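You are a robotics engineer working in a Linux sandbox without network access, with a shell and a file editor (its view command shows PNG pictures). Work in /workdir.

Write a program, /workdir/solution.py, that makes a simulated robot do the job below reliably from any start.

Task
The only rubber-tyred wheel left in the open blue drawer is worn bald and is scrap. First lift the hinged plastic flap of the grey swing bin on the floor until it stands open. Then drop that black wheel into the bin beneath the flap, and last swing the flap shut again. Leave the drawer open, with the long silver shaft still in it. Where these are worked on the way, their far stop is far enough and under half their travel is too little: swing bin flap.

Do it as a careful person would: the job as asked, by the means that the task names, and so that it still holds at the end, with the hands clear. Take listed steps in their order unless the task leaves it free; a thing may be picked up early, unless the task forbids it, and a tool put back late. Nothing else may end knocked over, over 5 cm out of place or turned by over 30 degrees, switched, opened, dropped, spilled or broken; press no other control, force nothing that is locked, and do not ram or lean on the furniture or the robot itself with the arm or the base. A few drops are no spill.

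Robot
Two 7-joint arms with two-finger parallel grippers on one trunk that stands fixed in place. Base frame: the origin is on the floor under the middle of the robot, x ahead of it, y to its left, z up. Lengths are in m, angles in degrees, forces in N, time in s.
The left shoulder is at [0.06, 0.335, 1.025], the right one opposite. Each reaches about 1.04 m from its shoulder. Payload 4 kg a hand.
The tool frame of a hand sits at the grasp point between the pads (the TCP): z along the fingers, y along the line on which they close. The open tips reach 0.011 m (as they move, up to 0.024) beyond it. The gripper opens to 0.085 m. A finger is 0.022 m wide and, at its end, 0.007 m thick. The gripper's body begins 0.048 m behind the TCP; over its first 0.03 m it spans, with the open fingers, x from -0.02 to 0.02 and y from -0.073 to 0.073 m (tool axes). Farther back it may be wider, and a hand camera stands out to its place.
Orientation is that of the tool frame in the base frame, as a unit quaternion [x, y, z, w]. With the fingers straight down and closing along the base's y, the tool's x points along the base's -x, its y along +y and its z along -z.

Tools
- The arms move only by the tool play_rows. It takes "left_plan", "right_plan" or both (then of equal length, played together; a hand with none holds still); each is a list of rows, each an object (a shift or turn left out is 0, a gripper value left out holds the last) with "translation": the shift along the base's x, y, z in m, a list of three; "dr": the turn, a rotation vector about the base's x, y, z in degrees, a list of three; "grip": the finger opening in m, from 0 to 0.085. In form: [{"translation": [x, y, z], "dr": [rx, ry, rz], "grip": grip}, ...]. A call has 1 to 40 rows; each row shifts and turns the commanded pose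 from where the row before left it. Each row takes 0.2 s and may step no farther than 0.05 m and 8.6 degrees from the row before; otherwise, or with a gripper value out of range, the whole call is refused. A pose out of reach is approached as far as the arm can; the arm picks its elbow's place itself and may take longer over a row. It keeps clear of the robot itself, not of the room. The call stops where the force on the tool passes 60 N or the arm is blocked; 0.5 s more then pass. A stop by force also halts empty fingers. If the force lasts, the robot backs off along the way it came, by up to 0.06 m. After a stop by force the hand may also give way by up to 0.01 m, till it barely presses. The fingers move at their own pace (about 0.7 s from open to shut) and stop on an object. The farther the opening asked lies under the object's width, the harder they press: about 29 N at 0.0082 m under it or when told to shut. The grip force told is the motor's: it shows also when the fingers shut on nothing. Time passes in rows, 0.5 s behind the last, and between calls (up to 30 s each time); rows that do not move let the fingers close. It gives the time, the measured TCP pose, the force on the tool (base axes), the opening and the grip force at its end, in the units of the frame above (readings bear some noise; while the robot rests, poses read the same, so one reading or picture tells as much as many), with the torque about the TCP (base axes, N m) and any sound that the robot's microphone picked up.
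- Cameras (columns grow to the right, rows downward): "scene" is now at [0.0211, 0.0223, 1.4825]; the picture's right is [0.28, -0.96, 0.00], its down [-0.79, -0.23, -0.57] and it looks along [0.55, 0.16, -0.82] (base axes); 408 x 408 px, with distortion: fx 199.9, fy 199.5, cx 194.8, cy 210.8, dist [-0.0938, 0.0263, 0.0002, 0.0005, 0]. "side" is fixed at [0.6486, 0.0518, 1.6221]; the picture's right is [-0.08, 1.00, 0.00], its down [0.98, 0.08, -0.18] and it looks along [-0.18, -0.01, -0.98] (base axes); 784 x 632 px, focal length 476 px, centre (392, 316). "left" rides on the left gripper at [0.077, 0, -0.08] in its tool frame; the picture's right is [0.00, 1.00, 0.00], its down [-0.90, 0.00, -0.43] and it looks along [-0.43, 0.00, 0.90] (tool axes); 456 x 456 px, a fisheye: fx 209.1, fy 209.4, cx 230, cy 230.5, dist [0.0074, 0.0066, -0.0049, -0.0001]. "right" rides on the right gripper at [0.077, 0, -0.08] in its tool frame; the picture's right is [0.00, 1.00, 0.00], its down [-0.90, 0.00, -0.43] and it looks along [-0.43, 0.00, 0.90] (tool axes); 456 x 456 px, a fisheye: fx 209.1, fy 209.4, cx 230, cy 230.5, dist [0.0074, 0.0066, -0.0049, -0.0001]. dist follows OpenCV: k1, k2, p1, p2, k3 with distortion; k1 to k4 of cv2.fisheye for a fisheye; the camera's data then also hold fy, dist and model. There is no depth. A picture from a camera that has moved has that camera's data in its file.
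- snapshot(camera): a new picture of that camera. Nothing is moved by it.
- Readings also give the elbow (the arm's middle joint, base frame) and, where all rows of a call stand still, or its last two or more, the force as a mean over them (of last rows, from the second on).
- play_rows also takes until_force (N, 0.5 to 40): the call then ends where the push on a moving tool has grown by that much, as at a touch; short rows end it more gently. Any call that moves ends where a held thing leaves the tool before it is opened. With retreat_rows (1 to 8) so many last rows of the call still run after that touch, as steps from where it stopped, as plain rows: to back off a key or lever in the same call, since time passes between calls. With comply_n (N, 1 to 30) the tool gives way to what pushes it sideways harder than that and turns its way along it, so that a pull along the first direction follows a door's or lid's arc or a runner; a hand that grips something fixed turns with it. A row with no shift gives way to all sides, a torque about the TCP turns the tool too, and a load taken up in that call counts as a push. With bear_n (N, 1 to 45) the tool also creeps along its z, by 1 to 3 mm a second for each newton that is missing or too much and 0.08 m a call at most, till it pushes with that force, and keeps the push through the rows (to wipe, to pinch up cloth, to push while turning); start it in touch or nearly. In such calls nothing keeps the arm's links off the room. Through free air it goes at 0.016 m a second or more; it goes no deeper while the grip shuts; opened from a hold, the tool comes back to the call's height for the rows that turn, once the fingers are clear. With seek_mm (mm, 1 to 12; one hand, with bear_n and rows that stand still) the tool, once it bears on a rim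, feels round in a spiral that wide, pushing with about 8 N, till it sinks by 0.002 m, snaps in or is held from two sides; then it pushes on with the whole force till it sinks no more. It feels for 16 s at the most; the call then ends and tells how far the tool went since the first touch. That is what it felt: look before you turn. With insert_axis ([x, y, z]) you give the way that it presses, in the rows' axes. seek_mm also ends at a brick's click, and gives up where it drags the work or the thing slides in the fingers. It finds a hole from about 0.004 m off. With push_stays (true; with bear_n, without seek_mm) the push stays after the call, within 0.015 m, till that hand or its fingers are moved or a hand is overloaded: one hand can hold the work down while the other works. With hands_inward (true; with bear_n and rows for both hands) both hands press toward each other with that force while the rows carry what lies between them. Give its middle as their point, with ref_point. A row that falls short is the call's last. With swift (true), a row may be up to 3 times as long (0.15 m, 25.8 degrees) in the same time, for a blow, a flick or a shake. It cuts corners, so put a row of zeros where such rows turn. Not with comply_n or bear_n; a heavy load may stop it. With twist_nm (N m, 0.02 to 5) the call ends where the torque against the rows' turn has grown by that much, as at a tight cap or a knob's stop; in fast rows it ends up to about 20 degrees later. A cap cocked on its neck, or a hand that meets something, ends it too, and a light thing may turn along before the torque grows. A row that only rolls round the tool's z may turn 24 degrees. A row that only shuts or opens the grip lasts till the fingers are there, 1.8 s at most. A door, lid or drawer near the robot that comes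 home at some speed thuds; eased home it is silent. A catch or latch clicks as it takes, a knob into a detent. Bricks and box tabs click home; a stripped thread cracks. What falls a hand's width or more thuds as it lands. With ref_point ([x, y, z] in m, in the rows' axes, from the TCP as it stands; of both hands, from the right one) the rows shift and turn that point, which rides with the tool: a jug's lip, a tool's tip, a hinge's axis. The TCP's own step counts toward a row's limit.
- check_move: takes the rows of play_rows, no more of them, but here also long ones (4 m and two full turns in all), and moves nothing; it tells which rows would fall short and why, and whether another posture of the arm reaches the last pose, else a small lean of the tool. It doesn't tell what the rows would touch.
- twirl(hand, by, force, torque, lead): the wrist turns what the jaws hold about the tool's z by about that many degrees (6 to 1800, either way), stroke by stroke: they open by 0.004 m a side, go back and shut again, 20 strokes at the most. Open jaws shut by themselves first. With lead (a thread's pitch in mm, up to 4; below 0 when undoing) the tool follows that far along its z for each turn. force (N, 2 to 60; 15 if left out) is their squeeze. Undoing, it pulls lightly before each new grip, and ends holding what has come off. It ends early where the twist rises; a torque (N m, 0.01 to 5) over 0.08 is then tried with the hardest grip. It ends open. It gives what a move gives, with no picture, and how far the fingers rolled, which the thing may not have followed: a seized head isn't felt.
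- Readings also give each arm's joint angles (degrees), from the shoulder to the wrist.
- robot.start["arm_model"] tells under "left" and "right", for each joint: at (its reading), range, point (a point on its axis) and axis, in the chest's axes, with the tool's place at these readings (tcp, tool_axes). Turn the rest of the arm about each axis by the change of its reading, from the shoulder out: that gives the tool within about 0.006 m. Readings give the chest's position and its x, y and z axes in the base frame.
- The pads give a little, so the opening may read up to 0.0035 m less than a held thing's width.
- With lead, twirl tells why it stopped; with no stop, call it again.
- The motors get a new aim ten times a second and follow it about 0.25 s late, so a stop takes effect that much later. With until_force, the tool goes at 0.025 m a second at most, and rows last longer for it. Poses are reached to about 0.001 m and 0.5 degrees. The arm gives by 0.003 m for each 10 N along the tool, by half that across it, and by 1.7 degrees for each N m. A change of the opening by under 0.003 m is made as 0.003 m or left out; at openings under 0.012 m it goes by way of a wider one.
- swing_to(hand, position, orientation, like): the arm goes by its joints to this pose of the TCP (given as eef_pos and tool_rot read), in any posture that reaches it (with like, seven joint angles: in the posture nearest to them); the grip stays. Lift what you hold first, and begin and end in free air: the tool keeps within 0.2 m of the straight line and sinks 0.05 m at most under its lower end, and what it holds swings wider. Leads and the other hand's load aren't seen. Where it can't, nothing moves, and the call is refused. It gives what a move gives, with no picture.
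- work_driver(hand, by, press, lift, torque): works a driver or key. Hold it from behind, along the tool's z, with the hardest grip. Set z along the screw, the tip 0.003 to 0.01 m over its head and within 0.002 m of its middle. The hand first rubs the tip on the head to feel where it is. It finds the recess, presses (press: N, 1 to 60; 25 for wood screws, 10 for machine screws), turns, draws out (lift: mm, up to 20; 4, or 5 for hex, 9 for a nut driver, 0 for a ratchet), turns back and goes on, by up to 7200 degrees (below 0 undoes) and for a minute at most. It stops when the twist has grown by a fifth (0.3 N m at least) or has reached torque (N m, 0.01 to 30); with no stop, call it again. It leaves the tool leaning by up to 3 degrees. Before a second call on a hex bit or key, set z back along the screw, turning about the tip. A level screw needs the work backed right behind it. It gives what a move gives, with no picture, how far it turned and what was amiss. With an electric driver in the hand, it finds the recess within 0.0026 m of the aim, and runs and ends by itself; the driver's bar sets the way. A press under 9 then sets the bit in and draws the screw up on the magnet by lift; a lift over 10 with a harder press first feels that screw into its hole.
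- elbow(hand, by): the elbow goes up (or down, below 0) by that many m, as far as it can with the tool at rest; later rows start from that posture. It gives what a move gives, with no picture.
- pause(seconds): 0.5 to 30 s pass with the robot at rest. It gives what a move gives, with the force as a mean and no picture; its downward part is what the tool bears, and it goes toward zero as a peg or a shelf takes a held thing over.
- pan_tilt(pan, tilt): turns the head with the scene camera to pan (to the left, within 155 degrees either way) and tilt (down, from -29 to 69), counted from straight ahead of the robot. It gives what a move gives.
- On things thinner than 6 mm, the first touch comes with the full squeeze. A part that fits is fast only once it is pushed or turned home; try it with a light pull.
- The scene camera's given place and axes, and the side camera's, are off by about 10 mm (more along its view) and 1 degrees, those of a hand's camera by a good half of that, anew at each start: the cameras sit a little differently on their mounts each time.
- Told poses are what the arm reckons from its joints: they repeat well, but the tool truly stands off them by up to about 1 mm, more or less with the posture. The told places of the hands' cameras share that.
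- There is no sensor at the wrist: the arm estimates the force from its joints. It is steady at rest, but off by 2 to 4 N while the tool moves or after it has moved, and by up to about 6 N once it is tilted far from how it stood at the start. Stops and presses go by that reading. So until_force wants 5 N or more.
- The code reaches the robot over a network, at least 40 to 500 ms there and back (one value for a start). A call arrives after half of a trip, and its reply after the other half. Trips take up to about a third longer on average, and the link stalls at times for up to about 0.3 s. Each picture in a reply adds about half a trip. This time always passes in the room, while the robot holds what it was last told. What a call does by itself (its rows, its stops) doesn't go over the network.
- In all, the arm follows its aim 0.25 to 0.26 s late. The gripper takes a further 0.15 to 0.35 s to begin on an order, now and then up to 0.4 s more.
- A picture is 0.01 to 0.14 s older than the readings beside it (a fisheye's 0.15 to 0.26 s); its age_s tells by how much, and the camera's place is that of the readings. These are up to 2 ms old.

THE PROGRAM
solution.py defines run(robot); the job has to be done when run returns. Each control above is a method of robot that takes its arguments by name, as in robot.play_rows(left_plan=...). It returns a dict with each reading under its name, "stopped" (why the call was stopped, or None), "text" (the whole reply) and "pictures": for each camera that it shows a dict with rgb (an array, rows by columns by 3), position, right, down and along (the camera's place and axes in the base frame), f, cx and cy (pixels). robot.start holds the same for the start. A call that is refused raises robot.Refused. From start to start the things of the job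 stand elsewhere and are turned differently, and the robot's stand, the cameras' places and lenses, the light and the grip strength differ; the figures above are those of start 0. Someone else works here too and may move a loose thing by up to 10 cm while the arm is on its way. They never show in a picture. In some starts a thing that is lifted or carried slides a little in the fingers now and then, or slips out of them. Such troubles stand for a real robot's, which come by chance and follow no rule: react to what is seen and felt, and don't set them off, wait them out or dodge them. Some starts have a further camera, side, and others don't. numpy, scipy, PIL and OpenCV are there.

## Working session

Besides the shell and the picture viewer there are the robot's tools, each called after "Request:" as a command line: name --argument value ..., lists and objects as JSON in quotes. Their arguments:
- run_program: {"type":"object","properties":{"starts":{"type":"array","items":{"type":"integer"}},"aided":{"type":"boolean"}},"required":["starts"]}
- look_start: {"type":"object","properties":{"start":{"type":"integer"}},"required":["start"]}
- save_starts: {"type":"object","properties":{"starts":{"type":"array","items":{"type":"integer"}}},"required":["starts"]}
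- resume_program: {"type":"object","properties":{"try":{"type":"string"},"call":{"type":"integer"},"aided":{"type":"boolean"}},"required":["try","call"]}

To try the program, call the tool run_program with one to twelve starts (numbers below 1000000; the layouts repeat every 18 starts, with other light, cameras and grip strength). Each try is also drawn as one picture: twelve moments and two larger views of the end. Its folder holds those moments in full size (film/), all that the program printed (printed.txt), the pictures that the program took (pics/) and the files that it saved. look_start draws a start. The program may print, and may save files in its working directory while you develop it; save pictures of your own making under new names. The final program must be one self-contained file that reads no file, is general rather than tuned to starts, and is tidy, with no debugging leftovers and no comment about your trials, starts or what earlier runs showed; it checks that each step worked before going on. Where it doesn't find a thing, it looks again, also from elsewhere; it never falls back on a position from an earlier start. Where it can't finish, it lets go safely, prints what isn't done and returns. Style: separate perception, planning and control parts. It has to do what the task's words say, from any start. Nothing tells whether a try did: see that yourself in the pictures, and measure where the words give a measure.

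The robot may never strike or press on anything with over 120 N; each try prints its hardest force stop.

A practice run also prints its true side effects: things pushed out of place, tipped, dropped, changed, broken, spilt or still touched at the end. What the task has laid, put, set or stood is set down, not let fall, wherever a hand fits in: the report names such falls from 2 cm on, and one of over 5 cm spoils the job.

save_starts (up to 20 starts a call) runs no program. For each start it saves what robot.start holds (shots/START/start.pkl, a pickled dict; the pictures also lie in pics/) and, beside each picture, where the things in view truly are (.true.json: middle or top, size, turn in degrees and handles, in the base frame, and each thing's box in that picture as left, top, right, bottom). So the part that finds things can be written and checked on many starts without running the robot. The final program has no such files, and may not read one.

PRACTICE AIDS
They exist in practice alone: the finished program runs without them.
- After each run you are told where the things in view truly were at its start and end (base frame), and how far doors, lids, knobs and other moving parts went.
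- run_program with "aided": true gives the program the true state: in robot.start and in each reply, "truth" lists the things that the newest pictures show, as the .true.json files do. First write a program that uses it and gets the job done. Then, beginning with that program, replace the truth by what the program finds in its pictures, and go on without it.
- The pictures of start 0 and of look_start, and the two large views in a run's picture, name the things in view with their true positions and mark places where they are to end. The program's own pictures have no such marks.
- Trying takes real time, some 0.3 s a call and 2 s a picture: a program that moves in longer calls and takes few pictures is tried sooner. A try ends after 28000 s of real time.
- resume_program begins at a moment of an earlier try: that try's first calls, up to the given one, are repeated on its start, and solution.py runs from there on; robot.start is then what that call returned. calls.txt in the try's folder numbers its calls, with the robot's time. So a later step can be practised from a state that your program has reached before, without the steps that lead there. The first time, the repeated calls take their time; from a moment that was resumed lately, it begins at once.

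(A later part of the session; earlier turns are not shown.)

```bash
cd /workdir && cat parts/2_perception.py
```

```text
# ======================================================================================================================
# Perception
# ======================================================================================================================

CELL = 0.005                                    # grid of the views from above
WORKSPACE = ((0.1, 1.15), (-0.95, 0.95))        # x and y range in which things are looked for
NO_OFFSET = np.zeros(6)


class View:
    """One picture with its camera.

    A hand's picture also knows the tool's pose and what the hand hides. Its camera is corrected by `mount`:
    a shift and a small turn in the camera's own axes.
    """

    def __init__(self, name, picture, mount=NO_OFFSET, tool=None, hand=None):
        self.name, self.picture, self.mount, self.tool = name, picture, mount, tool
        self.position = np.array(picture["position"], float)
        self.axes = np.column_stack([picture["right"], picture["down"], picture["along"]])
        self.position, self.axes = self.moved(mount)
        self.focal = np.array([picture["f"], picture.get("fy", picture["f"])])
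        self.centre = np.array([picture["cx"], picture["cy"]])
        rgb = cv2.GaussianBlur(picture["rgb"].astype(np.float32), (0, 0), 0.7)
        self.light = np.log(rgb.mean(2) + 8)
        self.warmth = np.log((rgb[..., 0] + 12) / (rgb[..., 2] + 12))
        self.free = np.zeros(self.light.shape, np.float32)
        self.free[3:-3, 3:-3] = 1
        if picture.get("model") == "fisheye":
            rows, columns = np.indices(self.light.shape)
            self.free[np.hypot(columns - self.centre[0], rows - self.centre[1]) > 0.475 * len(rows)] = 0
        if hand is not None:
            self._hide_spheres(hand[(hand[:, 2] > -0.09) & (hand[:, 0] < 0.03)])

    def _hide_spheres(self, spheres):
        centres = placed_spheres(*self.tool, spheres)
        for pixel, radius in zip(self.project(centres), self.scale(centres) * (spheres[:, 3] + 0.004)):
            cv2.circle(self.free, (int(pixel[0]), int(pixel[1])), int(1.1 * radius), 0, -1)

    def without(self, thing):
        """The same view with the part of the picture left out that a thing covers."""
        view = copy(self)
        view.free = self.free.copy()
        if thing:
            pixels = np.clip(self.project(thing.outline()), -999, 999).astype(np.int32)
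            cv2.fillConvexPoly(view.free, cv2.convexHull(pixels), 0)
        return view

    def moved(self, offset):
        return self.position + self.axes @ offset[:3], self.axes @ Rotation.from_rotvec(offset[3:]).as_matrix()

    def project(self, points, offset=NO_OFFSET):
        position, axes = self.moved(offset)
        own = (points - position) @ axes
        flat, depth = own[..., :2], own[..., 2:]
        model, k = self.picture.get("model"), self.picture.get("dist")
        if model == "fisheye":
            radius = np.maximum(np.linalg.norm(flat, axis=-1, keepdims=True), 1e-9)
            angle = np.minimum(np.arctan2(radius, depth), 1.5)
            flat = flat / radius * angle * np.polyval([k[3], k[2], k[1], k[0], 1], angle ** 2)
        else:
            flat = flat / np.maximum(depth, 1e-3)
            if model == "radial":
                square = np.minimum(np.sum(flat ** 2, -1, keepdims=True), 4)
                flat = flat * np.polyval([k[4], k[1], k[0], 1], square)
        return self.centre + self.focal * flat

    def scale(self, points):
        """Pixels to the metre at the points."""
        return self.focal[0] / np.linalg.norm(points - self.position, axis=-1)

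    @staticmethod
    def read(image, pixels):
        return map_coordinates(image, [pixels[..., 1], pixels[..., 0]], order=1, mode="constant")

    def shows(self, points):
        return self.read(self.free, self.project(points)) > 0.99

    def lay_out(self, points):
        """Light, warmth and validity at a grid of points."""
        pixels = self.project(points).astype(np.float32)
        light, warmth, free = (cv2.remap(image, pixels[..., 0], pixels[..., 1], cv2.INTER_LINEAR)
                               for image in (self.light, self.warmth, self.free))
        return light, warmth, free > 0.99

    def colour_cast(self):
        """The warmth of the greyish parts of the picture."""
        warmth = self.warmth[self.free > 0]
        return np.median(warmth[abs(warmth - np.percentile(warmth, 35)) < 0.15])


@dataclass
class Edges:
    """Points on a thing's edges with the edges' directions.

    `darker` points to an edge's dark side, or is zero where that varies. Where `tinted`, it means the bluer side.
    """
    points: np.ndarray
    along: np.ndarray
    darker: np.ndarray
    tinted: np.ndarray

    @classmethod
    def of(cls, curves, tinted=False):
        """From (points, darker) pairs, one for each curve."""
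        points = np.vstack([curve for curve, _ in curves])
        along = np.vstack([unit(np.gradient(curve, axis=0)) for curve, _ in curves])
        darker = np.vstack([np.zeros_like(curve) + darker for curve, darker in curves])
        return cls(points, along, darker, np.full(len(points), tinted))

    def placed(self, position, rot):
        return Edges(self.points @ rot.T + position, self.along @ rot.T, self.darker @ rot.T, self.tinted)

    def __getitem__(self, chosen):
        return Edges(*(part[chosen] for part in vars(self).values()))

    def __add__(self, other):
        return Edges(*(np.concatenate(pair) for pair in zip(vars(self).values(), vars(other).values())))


def finger_edges():
    """The edges of the open pads' metal backs and rubber faces as the hand's camera sees them, in the tool frame."""
    tip, gap, near = tip_reach(FULL_OPENING), FULL_OPENING / 2, PAD_HALF_WIDTH
    share, across = np.linspace(0.12, 0.88, 8), np.linspace(0.0029, 0.0051, 3)
    along, curves = tip - 0.003 - 0.0345 * share, []
    for side in (-1, 1):
        curves += [(vectors(near, side * (gap + 0.0012), along), -side * EY),
                   (vectors(near, side * (gap + PAD_THICKNESS), along), 0),
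                   (vectors(near, side * (gap + across), tip - 0.003), 0),
                   (vectors(near, side * (gap + across), tip - 0.0375), -UP),
                   (vectors(0.0005 - near, side * gap, along), EX),
                   (vectors(near * (1 - 2 * share), side * gap, tip - 0.0004), -UP)]
    return Edges.of(curves)


def bin_edges(bin_, eye=None):
    across, along = np.linspace(-0.101, 0.101, 19), np.linspace(-0.11, 0.11, 13)
    hood, flap, has_seam = [], [], bin_.angle < 3 * DEG
    for side in (-1, 1):
        hood += [(vectors(side * Bin.ARCH_IN, across, Bin.arch_profile(across)[0]), -side * EX),
                 (vectors(side * Bin.ARCH_OUT, across[3:-3], Bin.arch_profile(across[3:-3])[0]), 0),
                 (vectors(along, side * Bin.RIM_OUT, Bin.RIM_HEIGHT), 0)]
        flap += [(vectors(side * Bin.FLAP_END, across, Bin.flap_profile(across)[0]), side * EX * has_seam),
                 (vectors(along, side * Bin.FLAP_EDGE, Bin.flap_profile(Bin.FLAP_EDGE)[0]), 0),
                 (Bin.TAB.at(side * Bin.TAB.half_length, np.linspace(0.006, 0.015, 4)), 0)]
    swung = Edges.of(flap).placed(-Bin.HINGE, np.eye(3)).placed(Bin.HINGE, turn(EX, -bin_.angle))
    return (Edges.of(hood) + swung).placed([bin_.x, bin_.y, 0], bin_.axes)


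def drawer_edges(drawer, eye=None):
    across, inward = np.linspace(-0.23, 0.23, 21), np.linspace(0.04, 0.25, 15)
    paint = [(vectors(Drawer.FRONT_THICKNESS, across, Drawer.TOP), -EX)]
    curves = [(vectors(0, across, Drawer.TOP), 0), (vectors(drawer.pulled_out, across[::2], Drawer.BENCH_TOP), -EX)]
    for side in (-1, 1):
        paint += [(vectors(np.linspace(0.004, 0.014, 3), side * Drawer.FRONT_HALF, Drawer.TOP), -side * EY)]
        curves += [(vectors(inward, side * Drawer.INNER_HALF, Drawer.SIDE_TOP), -side * EY),
                   (vectors(inward, side * Drawer.OUTER_HALF, Drawer.SIDE_TOP), side * EY)]
    return (Edges.of(paint, tinted=True) + Edges.of(curves)).placed([drawer.x, drawer.y, 0], drawer.axes)


def wheel_edges(wheel, eye):
    """The tyre's outline, where the lines of sight graze its shoulders. Blur makes a dark thing look a little smaller."""
    around = degrees(0, 354, 6)
    outward = vectors(np.cos(around), np.sin(around), 0)
    sight = wheel.centre + Wheel.RADIUS * outward - eye
    normal = unit(outward * -sight[:, 2:] + np.sum(outward * sight, 1, keepdims=True) * UP)
    ring = ((Wheel.RADIUS - Wheel.SHOULDER) * outward
            + np.sign(normal[:, 2:]) * (Wheel.WIDTH / 2 - Wheel.SHOULDER) * UP)
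    points = wheel.centre + ring + (Wheel.SHOULDER - 0.004 * np.linalg.norm(wheel.centre - eye)) * normal
    return Edges(points, np.cross(UP, outward), -outward, np.zeros(len(around), bool))


def edge_normals(view, edges, offset=NO_OFFSET):
    """Pixels of the edge points, the edges' normals there, and on which side of them it is darker (1, -1 or 0)."""
    pixels = view.project(edges.points, offset)
    normal = unit(view.project(edges.points + 0.001 * edges.along, offset) - pixels)[:, ::-1] * [-1, 1]
    darker = np.sum((view.project(edges.points + 0.001 * edges.darker, offset) - pixels) * normal, 1)
    return pixels, normal, np.sign(darker) * (abs(darker) > 0.05)


def match_edges(view, edges, reach, offset):
    """The nearest clear edge within `reach` pixels of each model point: pixels, normals, and whether there is one."""
    pixels, normal, dark_side = edge_normals(view, edges, offset)
    shifts = np.arange(-reach - 0.5, reach + 0.51, 0.25)
    band = (pixels[:, None, None] + shifts[:, None, None] * normal[:, None, None]
            + np.arange(-2, 3)[:, None] * (normal[:, ::-1] * [1, -1])[:, None, None])
    light, warmth = (view.read(image, band).mean(2) for image in (view.light, view.warmth))
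    light, warmth, shifts = light[:, 4:] - light[:, :-4], warmth[:, 4:] - warmth[:, :-4], shifts[2:-2]
    signed = -dark_side[:, None] * np.where(edges.tinted[:, None], warmth, light)
    contrast = np.where(dark_side[:, None], signed, np.hypot(light, warmth))
    peak = (contrast >= np.roll(contrast, 1, 1)) & (contrast > np.roll(contrast, -1, 1)) & (contrast > 0.02)
    peak[:, [0, -1]] = False
    merit = peak * np.sqrt(abs(contrast)) * np.exp(-(shifts / reach) ** 2)
    return pixels + shifts[merit.argmax(1), None] * normal, normal, peak.any(1)


@dataclass(frozen=True)
class Belief:
    """One joint estimate of the bin, the drawer, the wheel, and how the hands' cameras really sit on their mounts.

    A picture refines it by drawing the projected edges of a model onto the edges that the picture shows.
    Of the edge points that the last picture should have shown (`seen`), it did show `met`.
    """
    mean: np.ndarray
    covariance: np.ndarray
    known: frozenset = frozenset()
    seen: int = 0
    met: int = 0

    SLOTS = {"bin": np.r_[0:4], "drawer": np.r_[4:8], "wheel": np.r_[8:10], "left": np.r_[10:16], "right": np.r_[16:22]}
    MODELS = {"bin": (Bin, bin_edges), "drawer": (Drawer, drawer_edges), "wheel": (Wheel, wheel_edges)}
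    MOUNT_SPREAD = np.array([0.004, 0.004, 0.007] + [0.55 * DEG] * 3)
    PICTURE_SPREAD = np.array([0.0006] * 3 + [0.15 * DEG] * 3)
    MODEL_ERROR = 0.0009

    @classmethod
    def blank(cls):
        return cls(np.zeros(22), np.diag(np.r_[np.ones(10), cls.MOUNT_SPREAD, cls.MOUNT_SPREAD] ** 2))

    def __getitem__(self, name):
        return self.MODELS[name][0](*self.mean[self.SLOTS[name]]) if name in self.known else None

    @property
    def agreement(self):
        return self.met / max(self.seen, 25)

    def mount(self, hand):
        return self.mean[self.SLOTS[hand]]

    def assuming(self, name, values, spread):
        """The same belief with one part of it started afresh."""
        slot, mean, covariance = self.SLOTS[name], self.mean.copy(), self.covariance.copy()
        mean[slot] = values
        covariance[slot] = covariance[:, slot] = 0
        covariance[slot, slot] = np.square(spread)
        return Belief(mean, covariance, self.known | {name})

    def calibrated(self, view):
        """With the camera's mount found from the open fingers in its picture."""
        edges = finger_edges().placed(*view.tool)
        shifts = np.column_stack(grid(*[np.arange(-0.015, 0.0151, 0.001)] * 2, np.arange(-0.026, 0.0261, 0.002)))
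        _, normal, dark_side = edge_normals(view, edges)
        pixels = view.project(edges.points - (shifts @ view.axes.T)[:, None])
        step = view.read(view.light, pixels - 1.5 * normal) - view.read(view.light, pixels + 1.5 * normal)
        contrast = np.where(dark_side, dark_side * step, abs(step))
        shift = shifts[np.argmax(np.sum(contrast / (abs(contrast) + 0.15), 1))]
        guess = self.assuming(view.name, view.mount + np.r_[shift, 0, 0, 0], self.MOUNT_SPREAD)
        return guess._fitted(view, [], lambda _: edges, lambda _: np.ones(len(edges.points), bool), 3)

    def refined(self, name, view, guess, spread, reach):
        """With a thing fitted to a hand's picture, from a guess that is at most `reach` pixels off."""
        kind, edges_of = self.MODELS[name]

        def edges_at(values):
            return edges_of(kind(*values), view.position)

        def seen_at(values):
            points = edges_at(values).points
            others = [] if name == "drawer" else [self["drawer"]]
            return view.shows(points) & in_sight(view.position, points, kind(*values), *others)

        return self.assuming(name, astuple(guess), spread)._fitted(view, self.SLOTS[name], edges_at, seen_at, reach)

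    def _fitted(self, view, slot, edges_at, seen_at, reach):
        """Iterated Kalman update with robust weights; six more unknowns take up this one picture's own error."""
        size, mount = len(self.mean), self.SLOTS[view.name]
        start = np.r_[self.mean, NO_OFFSET]
        prior = block_diag(np.linalg.inv(self.covariance), np.diag(self.PICTURE_SPREAD ** -2.0))
        state = start.copy()
        for done, radius in enumerate(np.geomspace(reach, 2, 9)):
            values, offset = state[slot], state[mount] - view.mount + state[size:]
            if done % 4 == 0:
                seen = seen_at(values)
            if seen.sum() < 12:
                return self
            edges = edges_at(values)[seen]
            found, normal, matched = match_edges(view, edges, radius, offset)
            tolerance = np.hypot(0.8, self.MODEL_ERROR * view.scale(edges.points))

            def misfit(points, camera_offset):
                return np.sum((view.project(points, camera_offset) - found) * normal, 1)

            error, slopes = misfit(edges.points, offset), np.zeros((seen.sum(), len(state)))
            for column, step in zip(slot, 1e-6 * np.eye(len(slot))):
                slopes[:, column] = (misfit(edges_at(values + step).points[seen], offset) - error) / 1e-6
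            for column, step in zip(mount, 1e-6 * np.eye(6)):
                slopes[:, column] = (misfit(edges.points, offset + step) - error) / 1e-6
            slopes[:, size:] = slopes[:, mount]
            change = np.zeros(len(state))
            for _ in range(4):
                weight = 0.7 * matched / (tolerance ** 2 + ((error + slopes @ change) / (0.3 * radius)) ** 2)
                information = prior + slopes.T @ (weight[:, None] * slopes)
                change = -np.linalg.solve(information, slopes.T @ (weight * error) + prior @ (state - start))
            state = state + change
        met = np.sum(matched & (abs(error + slopes @ change) < tolerance))
        return Belief(state[:size], np.linalg.inv(information)[:size, :size], self.known, seen.sum(), met)


def best_fit(beliefs, needed):
    """The fit that the picture bears out best, or None if it bears out none."""
    good = [belief for belief in beliefs if belief.agreement >= needed]
    return max(good, key=lambda belief: belief.met - 0.6 * belief.seen, default=None)


def floor_grid(area, cell=CELL):
    (x0, x1), (y0, y1) = area
    return np.meshgrid(np.arange(x0, x1, cell), np.arange(y0, y1, cell), indexing="ij")


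def best_places(scores, xs, ys, yaws, count, apart):
    """The highest peaks of a (yaw, x, y) score array that lie apart, as (x, y, yaw, score)."""
    flat, places = scores.max(0), []
    for _ in range(count):
        i, j = np.unravel_index(flat.argmax(), flat.shape)
        places.append((xs[i, j], ys[i, j], yaws[scores[:, i, j].argmax()], flat[i, j]))
        flat = np.where(np.hypot(xs - xs[i, j], ys - ys[i, j]) < apart, -np.inf, flat)
    return places


def search_drawer(views):
    """Rough places of the front that sticks out: a line of a drawer's width with blue before and wood behind it."""
    xs, ys = floor_grid(WORKSPACE)
    border = np.zeros(xs.shape, np.float32)
    for view in views:
        _, warmth, free = view.lay_out(vectors(xs, ys, Drawer.TOP))
        warmth = warmth - view.colour_cast()
        blue, wood = (free * np.clip((sign * warmth - 0.08) / 0.12, 0, 1) for sign in (-1, 1))
        border = np.maximum(border, np.minimum(np.roll(blue, 3, 0), np.roll(wood, -3, 0)))
    yaws, around, scores = degrees(-36, 36, 2), vectors(*floor_grid([(-0.35, 0.3501)] * 2), 0), []
    for yaw in yaws:
        own = around @ turn(UP, yaw)
        line = np.exp(-((own[..., 0] - Drawer.FRONT_THICKNESS) / 0.008) ** 2)
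        within, beside = line * (abs(own[..., 1]) < Drawer.OUTER_HALF), line * (abs(own[..., 1]) < 0.34)
        scores.append(cv2.filter2D(border, -1, (2 * within - beside) / within.sum(), borderType=cv2.BORDER_CONSTANT))
    places = sorted(best_places(np.array(scores), xs, ys, yaws, 8, 0.2), key=lambda place: 1.5 * place[0] - place[3])
    return [Drawer(x, y, yaw) for x, y, yaw, score in places if score > 0.45]


def search_bin(views, area=WORKSPACE, angle=0.0, apart=0.03):
    """Rough places of the bin, best first: where a grey patch has edges that run like those of its hood and flap."""
    margin = round(0.2 / CELL)
    xs, ys = floor_grid([(low - 0.2, high + 0.2) for low, high in area])
    shape = Bin(0, 0, 0, angle)
    edges = bin_edges(shape)
    edges = edges[in_sight(3 * UP, edges.points, shape) & (abs(edges.along[:, 2]) < 0.75)]
    levels, level_of = np.unique(np.round(edges.points[:, 2] / 0.015), return_inverse=True)
    runs, coloured = np.zeros((len(levels),) + xs.shape, np.complex64), np.zeros(xs.shape, np.float32)
    for view in views:
        for run_at_level, level in zip(runs, levels):
            light, warmth, free = view.lay_out(vectors(xs, ys, 0.015 * level))
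            slope = (cv2.Sobel(light, -1, 0, 1) + 1j * cv2.Sobel(light, -1, 1, 0)) / 8
            doubled = binary_erosion(free) * slope ** 2 / (abs(slope) ** 2 + 0.025 ** 2)
            run_at_level += gaussian_filter(doubled, 1) / len(views)
        coloured += free * np.clip(abs(warmth - view.colour_cast()) / 0.2 - 1, 0, 1) / len(views)
    yaws, inner = degrees(0, 356 if angle > 5 * DEG else 176, 4), (slice(margin, -margin),) * 2
    scores = np.zeros((len(yaws),) + xs[inner].shape, np.float32)
    for score, yaw in zip(scores, yaws):
        turned = edges.placed(0, turn(UP, yaw))
        expected = np.conj(-(turned.along[:, 0] + 1j * turned.along[:, 1]) ** 2).astype(np.complex64)
        for (i, j), level, direction in zip(np.round(turned.points[:, :2] / CELL).astype(int), level_of, expected):
            score += (runs[level, margin + i:i - margin, margin + j:j - margin] * direction).real
    scores = scores / len(edges.points) - 0.3 * cv2.blur(coloured, (36, 36))[inner]
    places = best_places(scores, xs[inner], ys[inner], yaws, 3, apart)
    return [Bin(x, y, yaw, angle) for x, y, yaw, score in places if score > 0.12]


def locate_drawer(belief, view):
    """The belief with the drawer fitted to a hand's view from above it, or None."""
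    guesses = [belief["drawer"]] + search_drawer([view])[:1]
    return best_fit([belief.refined("drawer", view, guess, [0.02, 0.02, 3 * DEG, 0.01], 8) for guess in guesses], 0.7)


def follow_bin(belief, view, angle=None):
    """The belief with the bin fitted to a hand's view, if it is still about where it was; else None."""
    guess = belief["bin"] if angle is None else replace(belief["bin"], angle=angle)
    return best_fit([belief.refined("bin", view, guess, [0.003, 0.003, 1.5 * DEG, 2 * DEG], 6)], 0.62)


def locate_bin(belief, view, angles):
    """The belief with the bin fitted to a hand's view of all of it, or None. The flap is near one of the `angles`."""
    before = belief["bin"]
    near = ((before.x - 0.18, before.x + 0.18), (before.y - 0.18, before.y + 0.18))
    places = [before] + search_bin([view.without(belief["drawer"])], near, angles[0])
    fits = []
    for angle, place in product(angles, places):
        half_turns = round((before.yaw - place.yaw) / np.pi) if angles[0] <= 5 * DEG else 0
        guess = replace(place, yaw=place.yaw + np.pi * half_turns, angle=angle)
        fits.append(belief.refined("bin", view, guess, [0.008, 0.008, 3 * DEG, 4 * DEG], 6))
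    return best_fit(fits, 0.72)


def tab_points(bin_, along, out):
    return bin_.to_base(Bin.swung(Bin.TAB.at(along, out), bin_.angle))


def tab_evidence(view, bin_, drawer):
    """Above 0 where the picture shows the sharp ends of a tab on the bin's -y side, below 0 where it shows none."""
    along = np.arange(-0.09, 0.0901, 0.001)
    strip = tab_points(bin_, along[:, None], np.arange(0.002, 0.0181, 0.001))
    shown = view.shows(strip[:, 8]) & in_sight(view.position, strip[:, 8], bin_, drawer)
    ends = [abs(along - side * Bin.TAB.half_length) < 0.006 for side in (-1, 1)]
    rest = shown & (abs(abs(along) - Bin.TAB.half_length) > 0.012)
    if not shown[ends[0] | ends[1]].all() or rest.sum() < 60:
        return 0.0
    light = view.read(view.light, view.project(strip))
    steps = gaussian_filter(light, (1, 2.5), (1, 0)) - gaussian_filter(light, (5, 2.5), (1, 0))
    power = np.mean(steps ** 2, 1)
    return np.log(np.sqrt(power[ends[0]].max() * power[ends[1]].max()) / (8 * power[rest].mean()))


def drawer_floor(view, drawer, height):
    """A fine grid over the inside of the drawer: points, light, warmth, and whether the picture shows them."""
    inside = ((Drawer.INNER_FRONT, drawer.pulled_out + 0.08), (-Drawer.INNER_HALF, Drawer.INNER_HALF))
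    points = drawer.to_base(vectors(*floor_grid(inside, CELL / 2), Drawer.FLOOR + height))
    light, warmth, free = view.lay_out(points)
    coarse = in_sight(view.position, points[::4, ::4], drawer).astype(np.uint8)
    free &= cv2.resize(coarse, free.shape[::-1], interpolation=cv2.INTER_NEAREST) > 0
    return points, light, warmth, free


def locate_wheel(belief, view):
    """The belief with the wheel fitted to a hand's view into the drawer, or None: it is the dark disc on the wood."""
    points, light, warmth, free = drawer_floor(view, belief["drawer"], Wheel.WIDTH / 2)
    if not free.any():
        return None
    dark = (np.clip((np.percentile(light[free], 70) - light - 0.4) / 0.5, 0, 1)
            * np.clip((np.median(warmth[free]) - warmth + 0.1) / 0.15, 0, 1))
    radius = np.hypot(*floor_grid([(-0.055, 0.0551)] * 2, CELL / 2))
    tyre, around = (radius > 0.012) & (radius < Wheel.RADIUS), (radius > 0.043) & (radius < 0.055)
    score = cv2.filter2D((dark * free).astype(np.float32), -1, tyre / tyre.sum() - around / around.sum(),
                         borderType=cv2.BORDER_CONSTANT)
    places = best_places(score[None], points[..., 0], points[..., 1], [0], 2, 0.05)
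    return best_fit([belief.refined("wheel", view, Wheel(x, y), [0.01, 0.01], 8)
                     for x, y, _, score in places if score > 0.25], 0.6)


def find_shaft(view, drawer, wheel):
    """Spheres over the shaft: of the narrow things in the drawer, the one that is palest against the wood."""
    points, _, warmth, free = drawer_floor(view, drawer, 0.0065)
    warmth = gaussian_filter(np.where(free, warmth, np.median(warmth[free])), 0.8)
    pallor = cv2.morphologyEx(warmth, cv2.MORPH_BLACKHAT, np.ones((11, 11), np.uint8))
    pallor *= binary_erosion(free, iterations=3) & (np.linalg.norm(points - wheel.centre, axis=-1) > 0.045)
    patches, _ = label(pallor > max(0.07, 0.5 * pallor.max()))
    palest = (patches > 0) & (patches == np.bincount(patches.ravel(), (pallor * (patches > 0)).ravel()).argmax())
    centres = points[::2, ::2][palest[::2, ::2]]
    return np.column_stack([centres, np.full(len(centres), 0.0055)])
```

```bash
cd /workdir && cat parts/3_planning.py parts/4_control.py
```

```text
# ======================================================================================================================
# Planning
# ======================================================================================================================

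WRIST_BACK, WRIST_REACH = 0.31, 0.736           # from the TCP to the wrist; from the shoulder to the wrist, at the most
SWING_STEPS = 7                                 # poses along the flap's arc
NO_SPHERES = np.zeros((0, 4))


class Arm:
    """Kinematics of one arm, for whole arrays of postures at once."""

    def __init__(self, hand, readings):
        model, chest, chest_axes = readings["arm_model"][hand], readings["chest position"], readings["chest axes"]
        self.hand = hand
        self.zero = np.radians(model["at"])
        self.low, self.high = np.radians(model["range"]).T
        self.points = np.array(model["point"]) @ chest_axes + chest
        self.axes = unit(np.array(model["axis"]) @ chest_axes)
        self.tcp = np.array(model["tcp"]) @ chest_axes + chest
        self.tool = Rotation.from_matrix((np.array(model["tool_axes"]) @ chest_axes).T).as_matrix()
        self.shoulder = self.points[1]

    def forward(self, q):
        """TCP, tool axes, and each joint's point and axis."""
        rot, shift, points, axes = np.eye(3), np.zeros(q.shape[:-1] + (3,)), [], []
        for i in range(7):
            points.append(shift + rot @ self.points[i])
            rot = rot @ turn(self.axes[i], q[..., i] - self.zero[i])
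            axes.append(rot @ self.axes[i])
            shift = points[-1] - rot @ self.points[i]
        return shift + rot @ self.tcp, rot @ self.tool, np.stack(points, -2), np.stack(axes, -2)

    def solve(self, position, rot, q, rounds):
        """The postures near `q` that reach the poses, and by how much they miss them."""
        q = q.copy()
        for done in range(rounds + 1):
            tcp, tool, points, axes = self.forward(q)
            error = np.concatenate([position - tcp, 0.3 * rotation_between(tool, rot)], -1)
            if done == rounds:
                return q, np.linalg.norm(error, axis=-1)
            columns = np.concatenate([np.cross(axes, tcp[..., None, :] - points), 0.3 * axes], -1)
            normal = np.swapaxes(columns, -1, -2) @ columns + 2e-4 * np.eye(6)
            step = (columns @ np.linalg.solve(normal, error[..., None]))[..., 0]
            q += step / np.maximum(abs(step).max(-1, keepdims=True) / 0.5, 1)
            q[..., 3] = np.maximum(q[..., 3], 5 * DEG)

    def postures(self, position, rot):
        """For each pose, six postures with the elbow up: three places of the elbow, and the wrist bent either way."""
        toward = position - WRIST_BACK * rot[..., 2] - self.shoulder
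        swivel = np.radians([-30, 0, 30])
        seeds = np.tile(np.radians([0, 60, 0, 70, 0, 30, 0]), (len(position), 3, 1))
        seeds[..., 0] = np.arctan2(toward[:, 1], toward[:, 0])[:, None] * self.axes[0, 2] + 0.8 * swivel
        seeds[..., 2] = swivel
        roll = np.swapaxes(self.forward(seeds)[1], -1, -2) @ rot[:, None]
        seeds[..., 6] = np.arctan2(roll[..., 1, 0], roll[..., 0, 0]) * np.sign(self.axes[6] @ self.tool[:, 2])
        q, _ = self.solve(position[:, None], rot[:, None], seeds, 14)
        q = np.concatenate([q, q * [1, 1, 1, 1, 1, -1, 1] + [0, 0, 0, 0, np.pi, 0, np.pi]], 1)
        return (q + np.pi) % (2 * np.pi) - np.pi

    def resting_posture(self):
        """Drawn in and turned to its own side, with the fingers down: out of the other arm's way."""
        return np.radians([50 * np.sign(self.shoulder[1]) * self.axes[0, 2], 5, 0, 100, 0, 75, 0])

    def link_spheres(self, q):
        """Centres and radii of spheres along the upper arm and the forearm."""
        points = self.forward(q)[2]
        shoulder, elbow, wrist = (points[..., i, None, :] for i in (1, 3, 5))
        steps = np.linspace(0, 1, 6)[1:, None]
        centres = np.concatenate([shoulder + steps * (elbow - shoulder), elbow + steps * (wrist - elbow)], -2)
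        return centres[..., 1:, :], np.array([0.055, 0.055, 0.06, 0.07, 0.055, 0.05, 0.05, 0.052, 0.06])

    def spheres(self, q, hand):
        """Centres and radii of spheres over the whole arm with its hand."""
        centres, radii = self.link_spheres(q)
        return np.concatenate([centres, placed_spheres(*self.forward(q)[:2], hand)], -2), np.r_[radii, hand[:, 3]]


def body_distance(points):
    """Distance from the robot's crossbar, column, head and shoulders, and from the floor."""
    folded = vectors(points[..., 0], abs(points[..., 1]), points[..., 2])
    boxes = [([-0.1, 0, 0.66], [0.155, 0.48, 0.745]), ([-0.12, 0, 0], [0.09, 0.09, 0.7]),
             ([-0.16, 0, 0.7], [0.06, 0.09, 1.58]), ([0.01, 0.28, 0.7], [0.11, 0.38, 0.96])]
    return np.minimum.reduce([box_distance(folded, low, high) for low, high in boxes] + [points[..., 2]])


def sphere_distance(points, spheres):
    return (np.linalg.norm(points[..., None, :] - spheres[:, :3], axis=-1) - spheres[:, 3]).min(-1, initial=9)


@dataclass
class Scene:
    """What an arm has to keep clear of. `clutter` and `other_arm` are spheres (x, y, z, radius)."""
    drawer: Drawer
    bin: Bin
    clutter: np.ndarray
    other_arm: np.ndarray

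    def distance(self, points, flap_angle=None, without=None):
        """Distances from small things that the hand works close to, and from everything else."""
        close, other = np.full((2,) + points.shape[:-1], 9.0)
        low = points[..., 2] < Drawer.TOP
        close[low] = sphere_distance(points[low], self.clutter)
        if self.bin:
            close = np.minimum(close, self.bin.distance(points, flap_angle, without))
        if self.drawer:
            other = self.drawer.distance(points, without)
        return close, np.minimum.reduce([other, body_distance(points), sphere_distance(points, self.other_arm) - 0.02])


@dataclass
class Strokes:
    """Candidate tool paths of equal length: positions (n, k, 3), axes (n, k, 3, 3) and a cost of their own (n).

    The fingers are not checked against the part that they are meant to touch. Where the stroke moves the flap,
    `flap` is its angle at each of the k poses.
    """
    position: np.ndarray
    rot: np.ndarray
    cost: np.ndarray
    opening: float = FULL_OPENING
    touches: str = None
    flap: np.ndarray = None
    held: np.ndarray = None


@dataclass
class Plan:
    """One tool path that a hand can follow, with the posture that it begins in and the family that it came from."""
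    hand: str
    position: np.ndarray
    rot: np.ndarray
    posture: np.ndarray
    cost: float
    strokes: Strokes

    def carried(self, before, after):
        """The same path on a thing that has moved a little."""
        return replace(self, position=after.to_base(before.to_own(self.position)),
                       rot=after.axes @ before.axes.T @ self.rot)


def cheapest(plans):
    return min(filter(None, plans), key=lambda plan: plan.cost, default=None)


def shortfall(value, wanted):
    """A cost that is 0 where `value` is as large as wanted, and endless where under a fifth of that is left."""
    missing = np.clip(1 - value / wanted, 0, None)
    return np.where(missing > 0.8, np.inf, 4 * missing ** 2)


def hand_cost(scene, strokes, chosen):
    """The cost of how near the hand comes to things."""
    spheres = hand_spheres(strokes.opening, strokes.held)
    centres = placed_spheres(strokes.position[chosen], strokes.rot[chosen], spheres)
    flap = None if strokes.flap is None else strokes.flap[:, None]
    split = FINGER_SPHERES if strokes.touches else 0
    close, other = (d - spheres[split:, 3] for d in scene.distance(centres[:, :, split:], flap))
    close, other = close.min((1, 2)), other.min((1, 2))
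    if split:
        fingers = [d - spheres[:split, 3] for d in scene.distance(centres[:, :, :split], flap, strokes.touches)]
        close = np.minimum(close, fingers[0].min((1, 2)) * (4 if strokes.touches == "tab" else 1.5))
        other = np.minimum(other, fingers[1].min((1, 2)) * 2)
    return shortfall(close, 0.012) + shortfall(other, 0.024)


def arm_cost(arm, scene, position, rot, q):
    """Follows each tool path from its first posture `q`; the cost counts reach, joint ends, nearness and effort."""
    path, misses = [], []
    for k in range(position.shape[1]):
        q, miss = arm.solve(position[:, k], rot[:, k], q, 5)
        path.append(q)
        misses.append(miss)
    path = np.stack(path, 1)
    centres, radii = arm.link_spheres(path)
    room = (np.minimum(*scene.distance(centres)) - radii).min((1, 2))
    to_end = np.minimum(path - arm.low, arm.high - path).min(1)
    swing = abs(np.diff(path, axis=1)).max((1, 2), initial=0)
    cost = (np.where(np.max(misses, 0) < 0.002, 0, np.inf) + shortfall(room, 0.05)
            + shortfall(to_end.min(1), 20 * DEG) + shortfall(to_end[:, 3] - 10 * DEG, 35 * DEG)
            + shortfall(70 * DEG - swing, 45 * DEG) + 0.1 * path[:, 0, 2] ** 2)
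    return cost, path[:, 0]


def best_plan(arm, scene, strokes, posture_now, tries=120):
    """The cheapest stroke of a family that the arm can follow, or None."""
    wrist = np.linalg.norm(strokes.position - WRIST_BACK * strokes.rot[..., 2] - arm.shoulder, axis=-1).max(1)
    cost = strokes.cost + shortfall(WRIST_REACH - wrist, 0.015) + shortfall(WRIST_REACH + 0.034 - wrist, 0.08)
    chosen = np.flatnonzero(np.isfinite(cost))
    for first in range(0, len(chosen), 150):
        cost[chosen[first:first + 150]] += hand_cost(scene, strokes, chosen[first:first + 150])
    chosen = np.argsort(cost)[:min(tries, np.isfinite(cost).sum())]
    if not len(chosen):
        return None
    q = arm.postures(strokes.position[chosen, 0], strokes.rot[chosen, 0])
    chosen = np.repeat(chosen, q.shape[1])
    extra, q = arm_cost(arm, scene, strokes.position[chosen], strokes.rot[chosen], q.reshape(-1, 7))
    total = cost[chosen] + extra + 0.04 * abs(q - posture_now).sum(1)
    best = np.argmin(total)
    if np.isfinite(total[best]):
        return Plan(arm.hand, strokes.position[chosen[best]], strokes.rot[chosen[best]], q[best], total[best], strokes)
    return None


def tip_depth(rot, normal, half_thickness=0.0):
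    """How far the fingertip's outermost corner stands out toward -normal, from the tip's middle."""
    return abs(apply(np.swapaxes(rot, -1, -2), normal)) @ [PAD_HALF_WIDTH, half_thickness, PAD_HALF_WIDTH]


def leaning_frames(heading, lean, roll):
    """Tool axes with the wrist leaning toward `heading`; at roll 0 the jaws are level and the camera is on top."""
    back = vectors(np.sin(lean) * np.cos(heading), np.sin(lean) * np.sin(heading), np.cos(lean))
    return tool_frame(-back, vectors(-np.sin(heading), np.cos(heading), 0)) @ turn(UP, roll)


def flap_strokes(bin_, goal, middle, rot, away, cost, opening, touches):
    """Strokes from fingertip poses that are given on the shut flap and ride with it to the angle `goal`.

    Before and after them come a pose that stands off by `away`, and one that is farther back along the fingers.
    """
    order = np.r_[0, 0, :SWING_STEPS, -1, -1]
    angles = np.linspace(bin_.angle, goal, SWING_STEPS)[order]
    position, rot = (middle - rot[..., 2] * tip_middle(opening))[:, order], rot[:, order]
    position[:, [0, 1, -2, -1]] += away
    position[:, [0, -1]] -= 0.05 * rot[..., 2][:, [0, -1]]
    return Strokes(bin_.to_base(Bin.swung(position, angles)), bin_.axes @ turn(EX, -angles) @ rot,
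                   cost, opening, touches, angles)


def pinch_strokes(bin_, goal):
    """Lifts the flap with the tab pinched by its two ends, so that it can turn between the pads as on an axle."""
    tab, held = Bin.TAB, 0.013
    lean, slip, side = grid(degrees(-75, 30, 7.5), np.linspace(-0.5, 1, 10) * (goal - bin_.angle), (-1, 1))
    lean = lean[:, None] + slip[:, None] * np.linspace(0, 1, SWING_STEPS)
    rot = tool_frame(np.sin(lean)[..., None] * tab.face - np.cos(lean)[..., None] * tab.out, side[:, None, None] * EX)
    beyond = (tip_depth(rot[:, 0], tab.out) + 0.005 - held)[:, None] * tab.out
    middle = tab.root + held * tab.out + apply(rot, apply(np.swapaxes(rot[:, 0], -1, -2), beyond)[:, None])
    middle -= rot[..., 2] * (tip_reach(2 * tab.half_length) - tip_reach(FULL_OPENING))
    return flap_strokes(bin_, goal, middle, rot, 0, 0.3 * slip ** 2 + 0.3 * lean[:, 0] ** 2, FULL_OPENING, "tab")


def rise_to_touch(middle, rot, way, points):
    """How far the shut fingertips can move along `way` till they meet one of the points."""
    own, own_way, rises = (points - middle[..., None, :]) @ rot, (way @ rot)[..., None, :] + 1e-9, []
    for low, high in SHUT_TIP_BOXES:
        near, far = np.sort([(own - low) / own_way, (own - high) / own_way], axis=0)
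        rises.append(np.where(near.max(-1) < far.min(-1), near.max(-1), 1).min(-1))
    return np.minimum(*rises)


def hook_strokes(bin_, goal, ledge=Bin.TAB):
    """Lifts the flap with the shut fingertips under a ledge of it, at its middle or from either end."""
    heading, lean, roll, follow, end = grid(degrees(0, 345, 15), degrees(15, 85, 10), degrees(0, 270, 90),
                                            (0, 0.5, 1), (-1, 0, 1))
    angles = np.linspace(bin_.angle, goal, SWING_STEPS)
    rot = (turn(EX, angles - follow[:, None] * (angles - bin_.angle))
           @ (bin_.axes.T @ leaning_frames(heading, lean, roll))[:, None])
    back = -rot[..., 2]
    usable = (((back @ ledge.face).max(1) < np.where(end * back[:, 0, 0] > 0.5, 0.55, 0.2))
              & ((back @ ledge.out).min(1) > -0.3))
    rot, along = rot[usable], (end[usable] * (ledge.half_length - 0.01))[:, None, None]
    middle = ledge.root + along * EX + (tip_depth(rot, ledge.out, PAD_THICKNESS) + 0.004)[..., None] * ledge.out
    rises = []
    for shrink in (0, 0.004):
        x, out = grid(np.linspace(-0.03, 0.03, 7), (0.005, 0.01, ledge.width - shrink))
        x = np.clip(along + x, shrink - ledge.half_length, ledge.half_length - shrink)
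        underside = ledge.root + x[..., None] * EX + out[:, None] * ledge.out - ledge.half_thickness * ledge.face
        rises.append(rise_to_touch(middle, rot, ledge.face, underside))
    glancing = np.max(rises[1] - rises[0], 1) / 0.004
    cost = 0.7 + 2 * glancing ** 2 + np.where((glancing < 0.8) & (abs(rises[0]).max(1) < 0.022), 0, np.inf)
    middle += rises[0][..., None] * ledge.face
    return flap_strokes(bin_, goal, middle, rot, -0.008 * ledge.face, cost, 0.0, ledge.part)


def lip_strokes(bin_, goal):
    return hook_strokes(bin_, goal, Bin.LIP)


def push_strokes(bin_, goal):
    """Pushes the raised half of the flap down with the shut fingertips."""
    heading, lean, roll, along = grid(degrees(0, 340, 20), np.radians([10, 25, 40, 55, 65, 78]), degrees(0, 270, 90),
                                      (-0.105, -0.075, 0, 0.075, 0.105))
    spot = np.where(along == 0, -0.058, -0.072)
    height, slope = Bin.flap_profile(spot)
    normal = unit(vectors(0, -slope, 1))[:, None]
    rot = (turn(EX, np.linspace(bin_.angle, goal, SWING_STEPS))
           @ (bin_.axes.T @ leaning_frames(heading, lean, roll))[:, None])
    middle = vectors(along, spot, height)[:, None] + normal * tip_depth(rot, normal, PAD_THICKNESS)[..., None]
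    squareness = np.sum(-rot[..., 2] * normal, -1).min(1)
    cost = np.where(squareness > 0.15, (1 - squareness) ** 2 + 2 * abs(along), np.inf)
    return flap_strokes(bin_, goal, middle, rot, 0.012 * normal, cost, 0.0, "flap")


def floor_strokes(grasp, rot, cost):
    """Ways down to a pose on the drawer's floor and up again."""
    above = grasp + 0.045 * (UP - rot[..., 2])
    position = np.stack([above, grasp + 0.02 * UP, grasp, grasp + 0.02 * UP, above], 1)
    return Strokes(position, np.repeat(rot[:, None], 5, 1), cost, FULL_OPENING, "floor")


def pick_strokes(wheel):
    """Takes the wheel with the pads on its tread."""
    heading, lean, roll = grid(degrees(0, 350, 10), degrees(0, 60, 7.5), (0, np.pi))
    rot = leaning_frames(heading, lean, roll)
    middle = wheel.centre + (tip_depth(rot, UP) + 0.004 - Wheel.WIDTH / 2)[:, None] * UP + 0.004 * rot[..., 2] * [1, 1, 0]
    return floor_strokes(middle - rot[..., 2] * tip_middle(2 * Wheel.RADIUS), rot, 0.6 * lean ** 2)


def lay_strokes(spot, held, rot_when_flat):
    """Lays the wheel down flat on a spot, with the hand turned any way about the upright."""
    rot = turn(UP, degrees(0, 350, 10)) @ rot_when_flat
    return floor_strokes(spot.centre - rot @ held, rot, np.zeros(len(rot)))


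def drop_strokes(bin_, held):
    """Holds the wheel in the bin's mouth, beside the raised flap, and draws the open hand out again."""
    heading, lean, roll, along, height = grid(degrees(0, 345, 15), np.radians([0, 15, 30, 45, 55, 65]),
                                              (0, np.pi), (-0.06, 0, 0.06), (0.42, 0.45, 0.48, 0.51))
    rot = leaning_frames(heading, lean, roll)
    release = bin_.to_base(vectors(along, Bin.SLOT_MIDDLE, height)) - rot @ held
    above = release + (0.57 - height)[:, None] * UP - 0.02 * rot[..., 2]
    position = np.stack([above, (above + release) / 2, release], 1)
    return Strokes(position, np.repeat(rot[:, None], 3, 1), 6 * (height - 0.42) + 2 * abs(along), held=held)


def look_strokes(sample, scene, marks, distance, avoid, held):
    """Poses from which the camera of the view `sample` sees the `marks`, and that are not near the eyes in `avoid`."""
    heading, tilt, farther = grid(degrees(0, 330, 30), degrees(4, 64, 12), (1, 1.2))
    toward = leaning_frames(heading, tilt, 0)
    eye = marks.mean(0) - (distance * farther)[:, None] * toward[..., 2]
    in_line = np.array([in_sight(place, marks, scene.drawer, scene.bin) for place in eye])
    seen_before = sum(np.exp(-np.sum((eye - place) ** 2, 1) / 0.1 ** 2) for place in avoid)
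    tool, tool_rot = sample.tool
    camera = toward[:, None] @ turn(UP, degrees(0, 315, 45)) @ turn(EX, -14 * DEG)
    rot = camera @ sample.axes.T @ tool_rot
    position = eye[:, None] - rot @ ((sample.position - tool) @ tool_rot)
    shown = in_line[:, None] & sample.shows((marks - position[..., None, :]) @ rot @ tool_rot.T + tool)
    cost = 6 * (1 - shown.mean(-1)) + (1.2 * tilt ** 2 + farther - 1 + 3 * seen_before)[:, None]
    return Strokes(position.reshape(-1, 1, 3), rot.reshape(-1, 1, 3, 3), cost.ravel(), held=held)


class Route:
    """Finds a way through the arm's joint space on which every part of it keeps a margin.

    Near either end, where the hand may be close to its work, a part only has to gain room as it moves away.
    """

    def __init__(self, arm, scene, hand, start, goal, margin):
        self.arm, self.scene, self.hand, self.start, self.goal, self.margin = arm, scene, hand, start, goal, margin
        self.end_centres, self.end_room = self._room(np.stack([start, goal]))

    def _room(self, q):
        centres, radii = self.arm.spheres(q, self.hand)
        room = np.minimum(*self.scene.distance(centres))
        upper_arm = np.linalg.norm(centres[:, 9:, None] - centres[:, None, :3], axis=-1).min(-1) - 0.06
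        room[:, 9:] = np.minimum(room[:, 9:], upper_arm)
        return centres, room - radii

    def is_free(self, first, last):
        centres, room = self._room(np.linspace(first, last, 2 + int(np.linalg.norm(last - first) / (2.5 * DEG))))
        gone = np.linalg.norm(centres[:, None] - self.end_centres, axis=-1)
        return np.all(room >= np.minimum(self.margin, (self.end_room - 0.003 + 0.2 * gone).min(1)))

    def _sample(self, rng, spread):
        q = self.start + rng.random() * (self.goal - self.start) + spread * rng.normal(size=7)
        q[1] -= spread * rng.random()
        return np.clip(q, self.arm.low + 5 * DEG, self.arm.high - 5 * DEG)

    def _shortened(self, path, rng):
        for _ in range(25 * (len(path) > 2)):
            i, j = np.sort(rng.choice(len(path) - 1, 2, replace=False))
            first, last = (path[k] + rng.random() * (path[k + 1] - path[k]) for k in (i, j))
            if self.is_free(first, last):
                path = path[:i + 1] + [first, last] + path[j + 1:]
        kept = [0]
        while kept[-1] < len(path) - 1:
            ahead = range(len(path) - 1, kept[-1] + 1, -1)
            kept.append(next((j for j in ahead if self.is_free(path[kept[-1]], path[j])), kept[-1] + 1))
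        return [path[i] for i in kept]

    def find(self, rng, rounds=400):
        """Postures from the start to the goal with free straight lines between them, or None. Grows two trees."""
        if self.is_free(self.start, self.goal):
            return [self.start, self.goal]
        trees = [[[self.start]], [[self.goal]]]
        for done in range(rounds):
            grown, other = trees[done % 2], trees[1 - done % 2]
            sample = self._sample(rng, (12 + 0.1 * done) * DEG)
            branch = min(grown, key=lambda path: np.linalg.norm(path[-1] - sample))
            step = sample - branch[-1]
            q = branch[-1] + step * min(1, rng.uniform(8, 40) * DEG / np.linalg.norm(step))
            if self.is_free(branch[-1], q):
                grown.append(branch + [q])
                meeting = min(other, key=lambda path: np.linalg.norm(path[-1] - q))
                if self.is_free(q, meeting[-1]):
                    path = grown[-1] + meeting[::-1]
                    return self._shortened(path[::-1] if done % 2 else path, rng)
        return None


# ======================================================================================================================
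# Control
# ======================================================================================================================

class Body:
    """The robot's arms, hands and cameras, with the newest readings. Moves return whether they ran to their end."""
    ROWS_PER_CALL, ROW_TURN, HOP = 40, 5 * DEG, 50 * DEG

    def __init__(self, robot):
        self.robot, self.readings = robot, dict(robot.start)
        self.arms = {hand: Arm(hand, robot.start) for hand in HANDS}

    def _call(self, tool, **arguments):
        reply = getattr(self.robot, tool)(**arguments)
        self.readings.update(reply)
        return not reply.get("stopped")

    def pose(self, hand):
        return (np.array(self.readings[f"{hand}_eef_pos"]),
                Rotation.from_quat(self.readings[f"{hand}_tool_rot"]).as_matrix())

    def posture(self, hand):
        return np.radians(self.readings[f"{hand}_joint angles"])

    def opening(self, hand):
        return float(np.clip(self.readings[f"{hand}_opening"], 0, FULL_OPENING))

    def wait(self, seconds):
        self._call("pause", seconds=seconds)

    def picture(self, camera):
        """A picture that is sure to be from after the last move."""
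        self.wait(0.5)
        return self.robot.snapshot(camera=camera)["pictures"][camera]

    def turn_head(self, pan_degrees, tilt_degrees):
        self._call("pan_tilt", pan=pan_degrees, tilt=tilt_degrees)

    def grip(self, hand, opening):
        if abs(self.opening(hand) - opening) > 0.002:
            self._call("play_rows", **{f"{hand}_plan": [{"grip": opening}]})

    def follow(self, hand, positions, rots, step=0.015, touch=None):
        """Takes the tool through the poses in straight lines. With `touch`, it stops at a push of so many newtons."""
        (position, rot), rows = self.pose(hand), []
        for next_position, next_rot in zip(positions, rots):
            shift, turning = next_position - position, rotation_between(rot, next_rot)
            count = int(np.ceil(max(np.linalg.norm(shift) / step, np.linalg.norm(turning) / self.ROW_TURN, 0.1)))
            rows += [{"translation": (shift / count).tolist(), "dr": np.degrees(turning / count).tolist()}] * count
            position, rot = next_position, next_rot
        guard = {} if touch is None else {"until_force": touch}
        return all(self._call("play_rows", **{f"{hand}_plan": rows[first:first + self.ROWS_PER_CALL]}, **guard)
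                   for first in range(0, len(rows), self.ROWS_PER_CALL))

    def back_off(self, hand, distance=0.05):
        """Draws the hand straight back along its fingers."""
        position, rot = self.pose(hand)
        self.follow(hand, [position - distance * rot[:, 2]], [rot], 0.01, touch=20)

    def swing(self, hand, path):
        """Takes the arm along a path of postures, in hops that are short enough to keep to it."""
        for first, last in zip(path, path[1:]):
            hops = int(np.ceil(abs(last - first).max() / self.HOP))
            for start, end in pairwise(np.linspace(first, last, hops + 1)):
                if not self._hop(hand, start, end):
                    return False
        return True

    def _hop(self, hand, start, end):
        position, rot = self.arms[hand].forward(end)[:2]
        try:
            return self._call("swing_to", hand=hand, position=position.tolist(), like=np.degrees(end).tolist(),
                              orientation=Rotation.from_matrix(rot).as_quat().tolist())
        except self.robot.Refused:
            middle = (start + end) / 2
            return (abs(end - start).max() > self.HOP / 4
                    and self._hop(hand, start, middle) and self._hop(hand, middle, end))
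```

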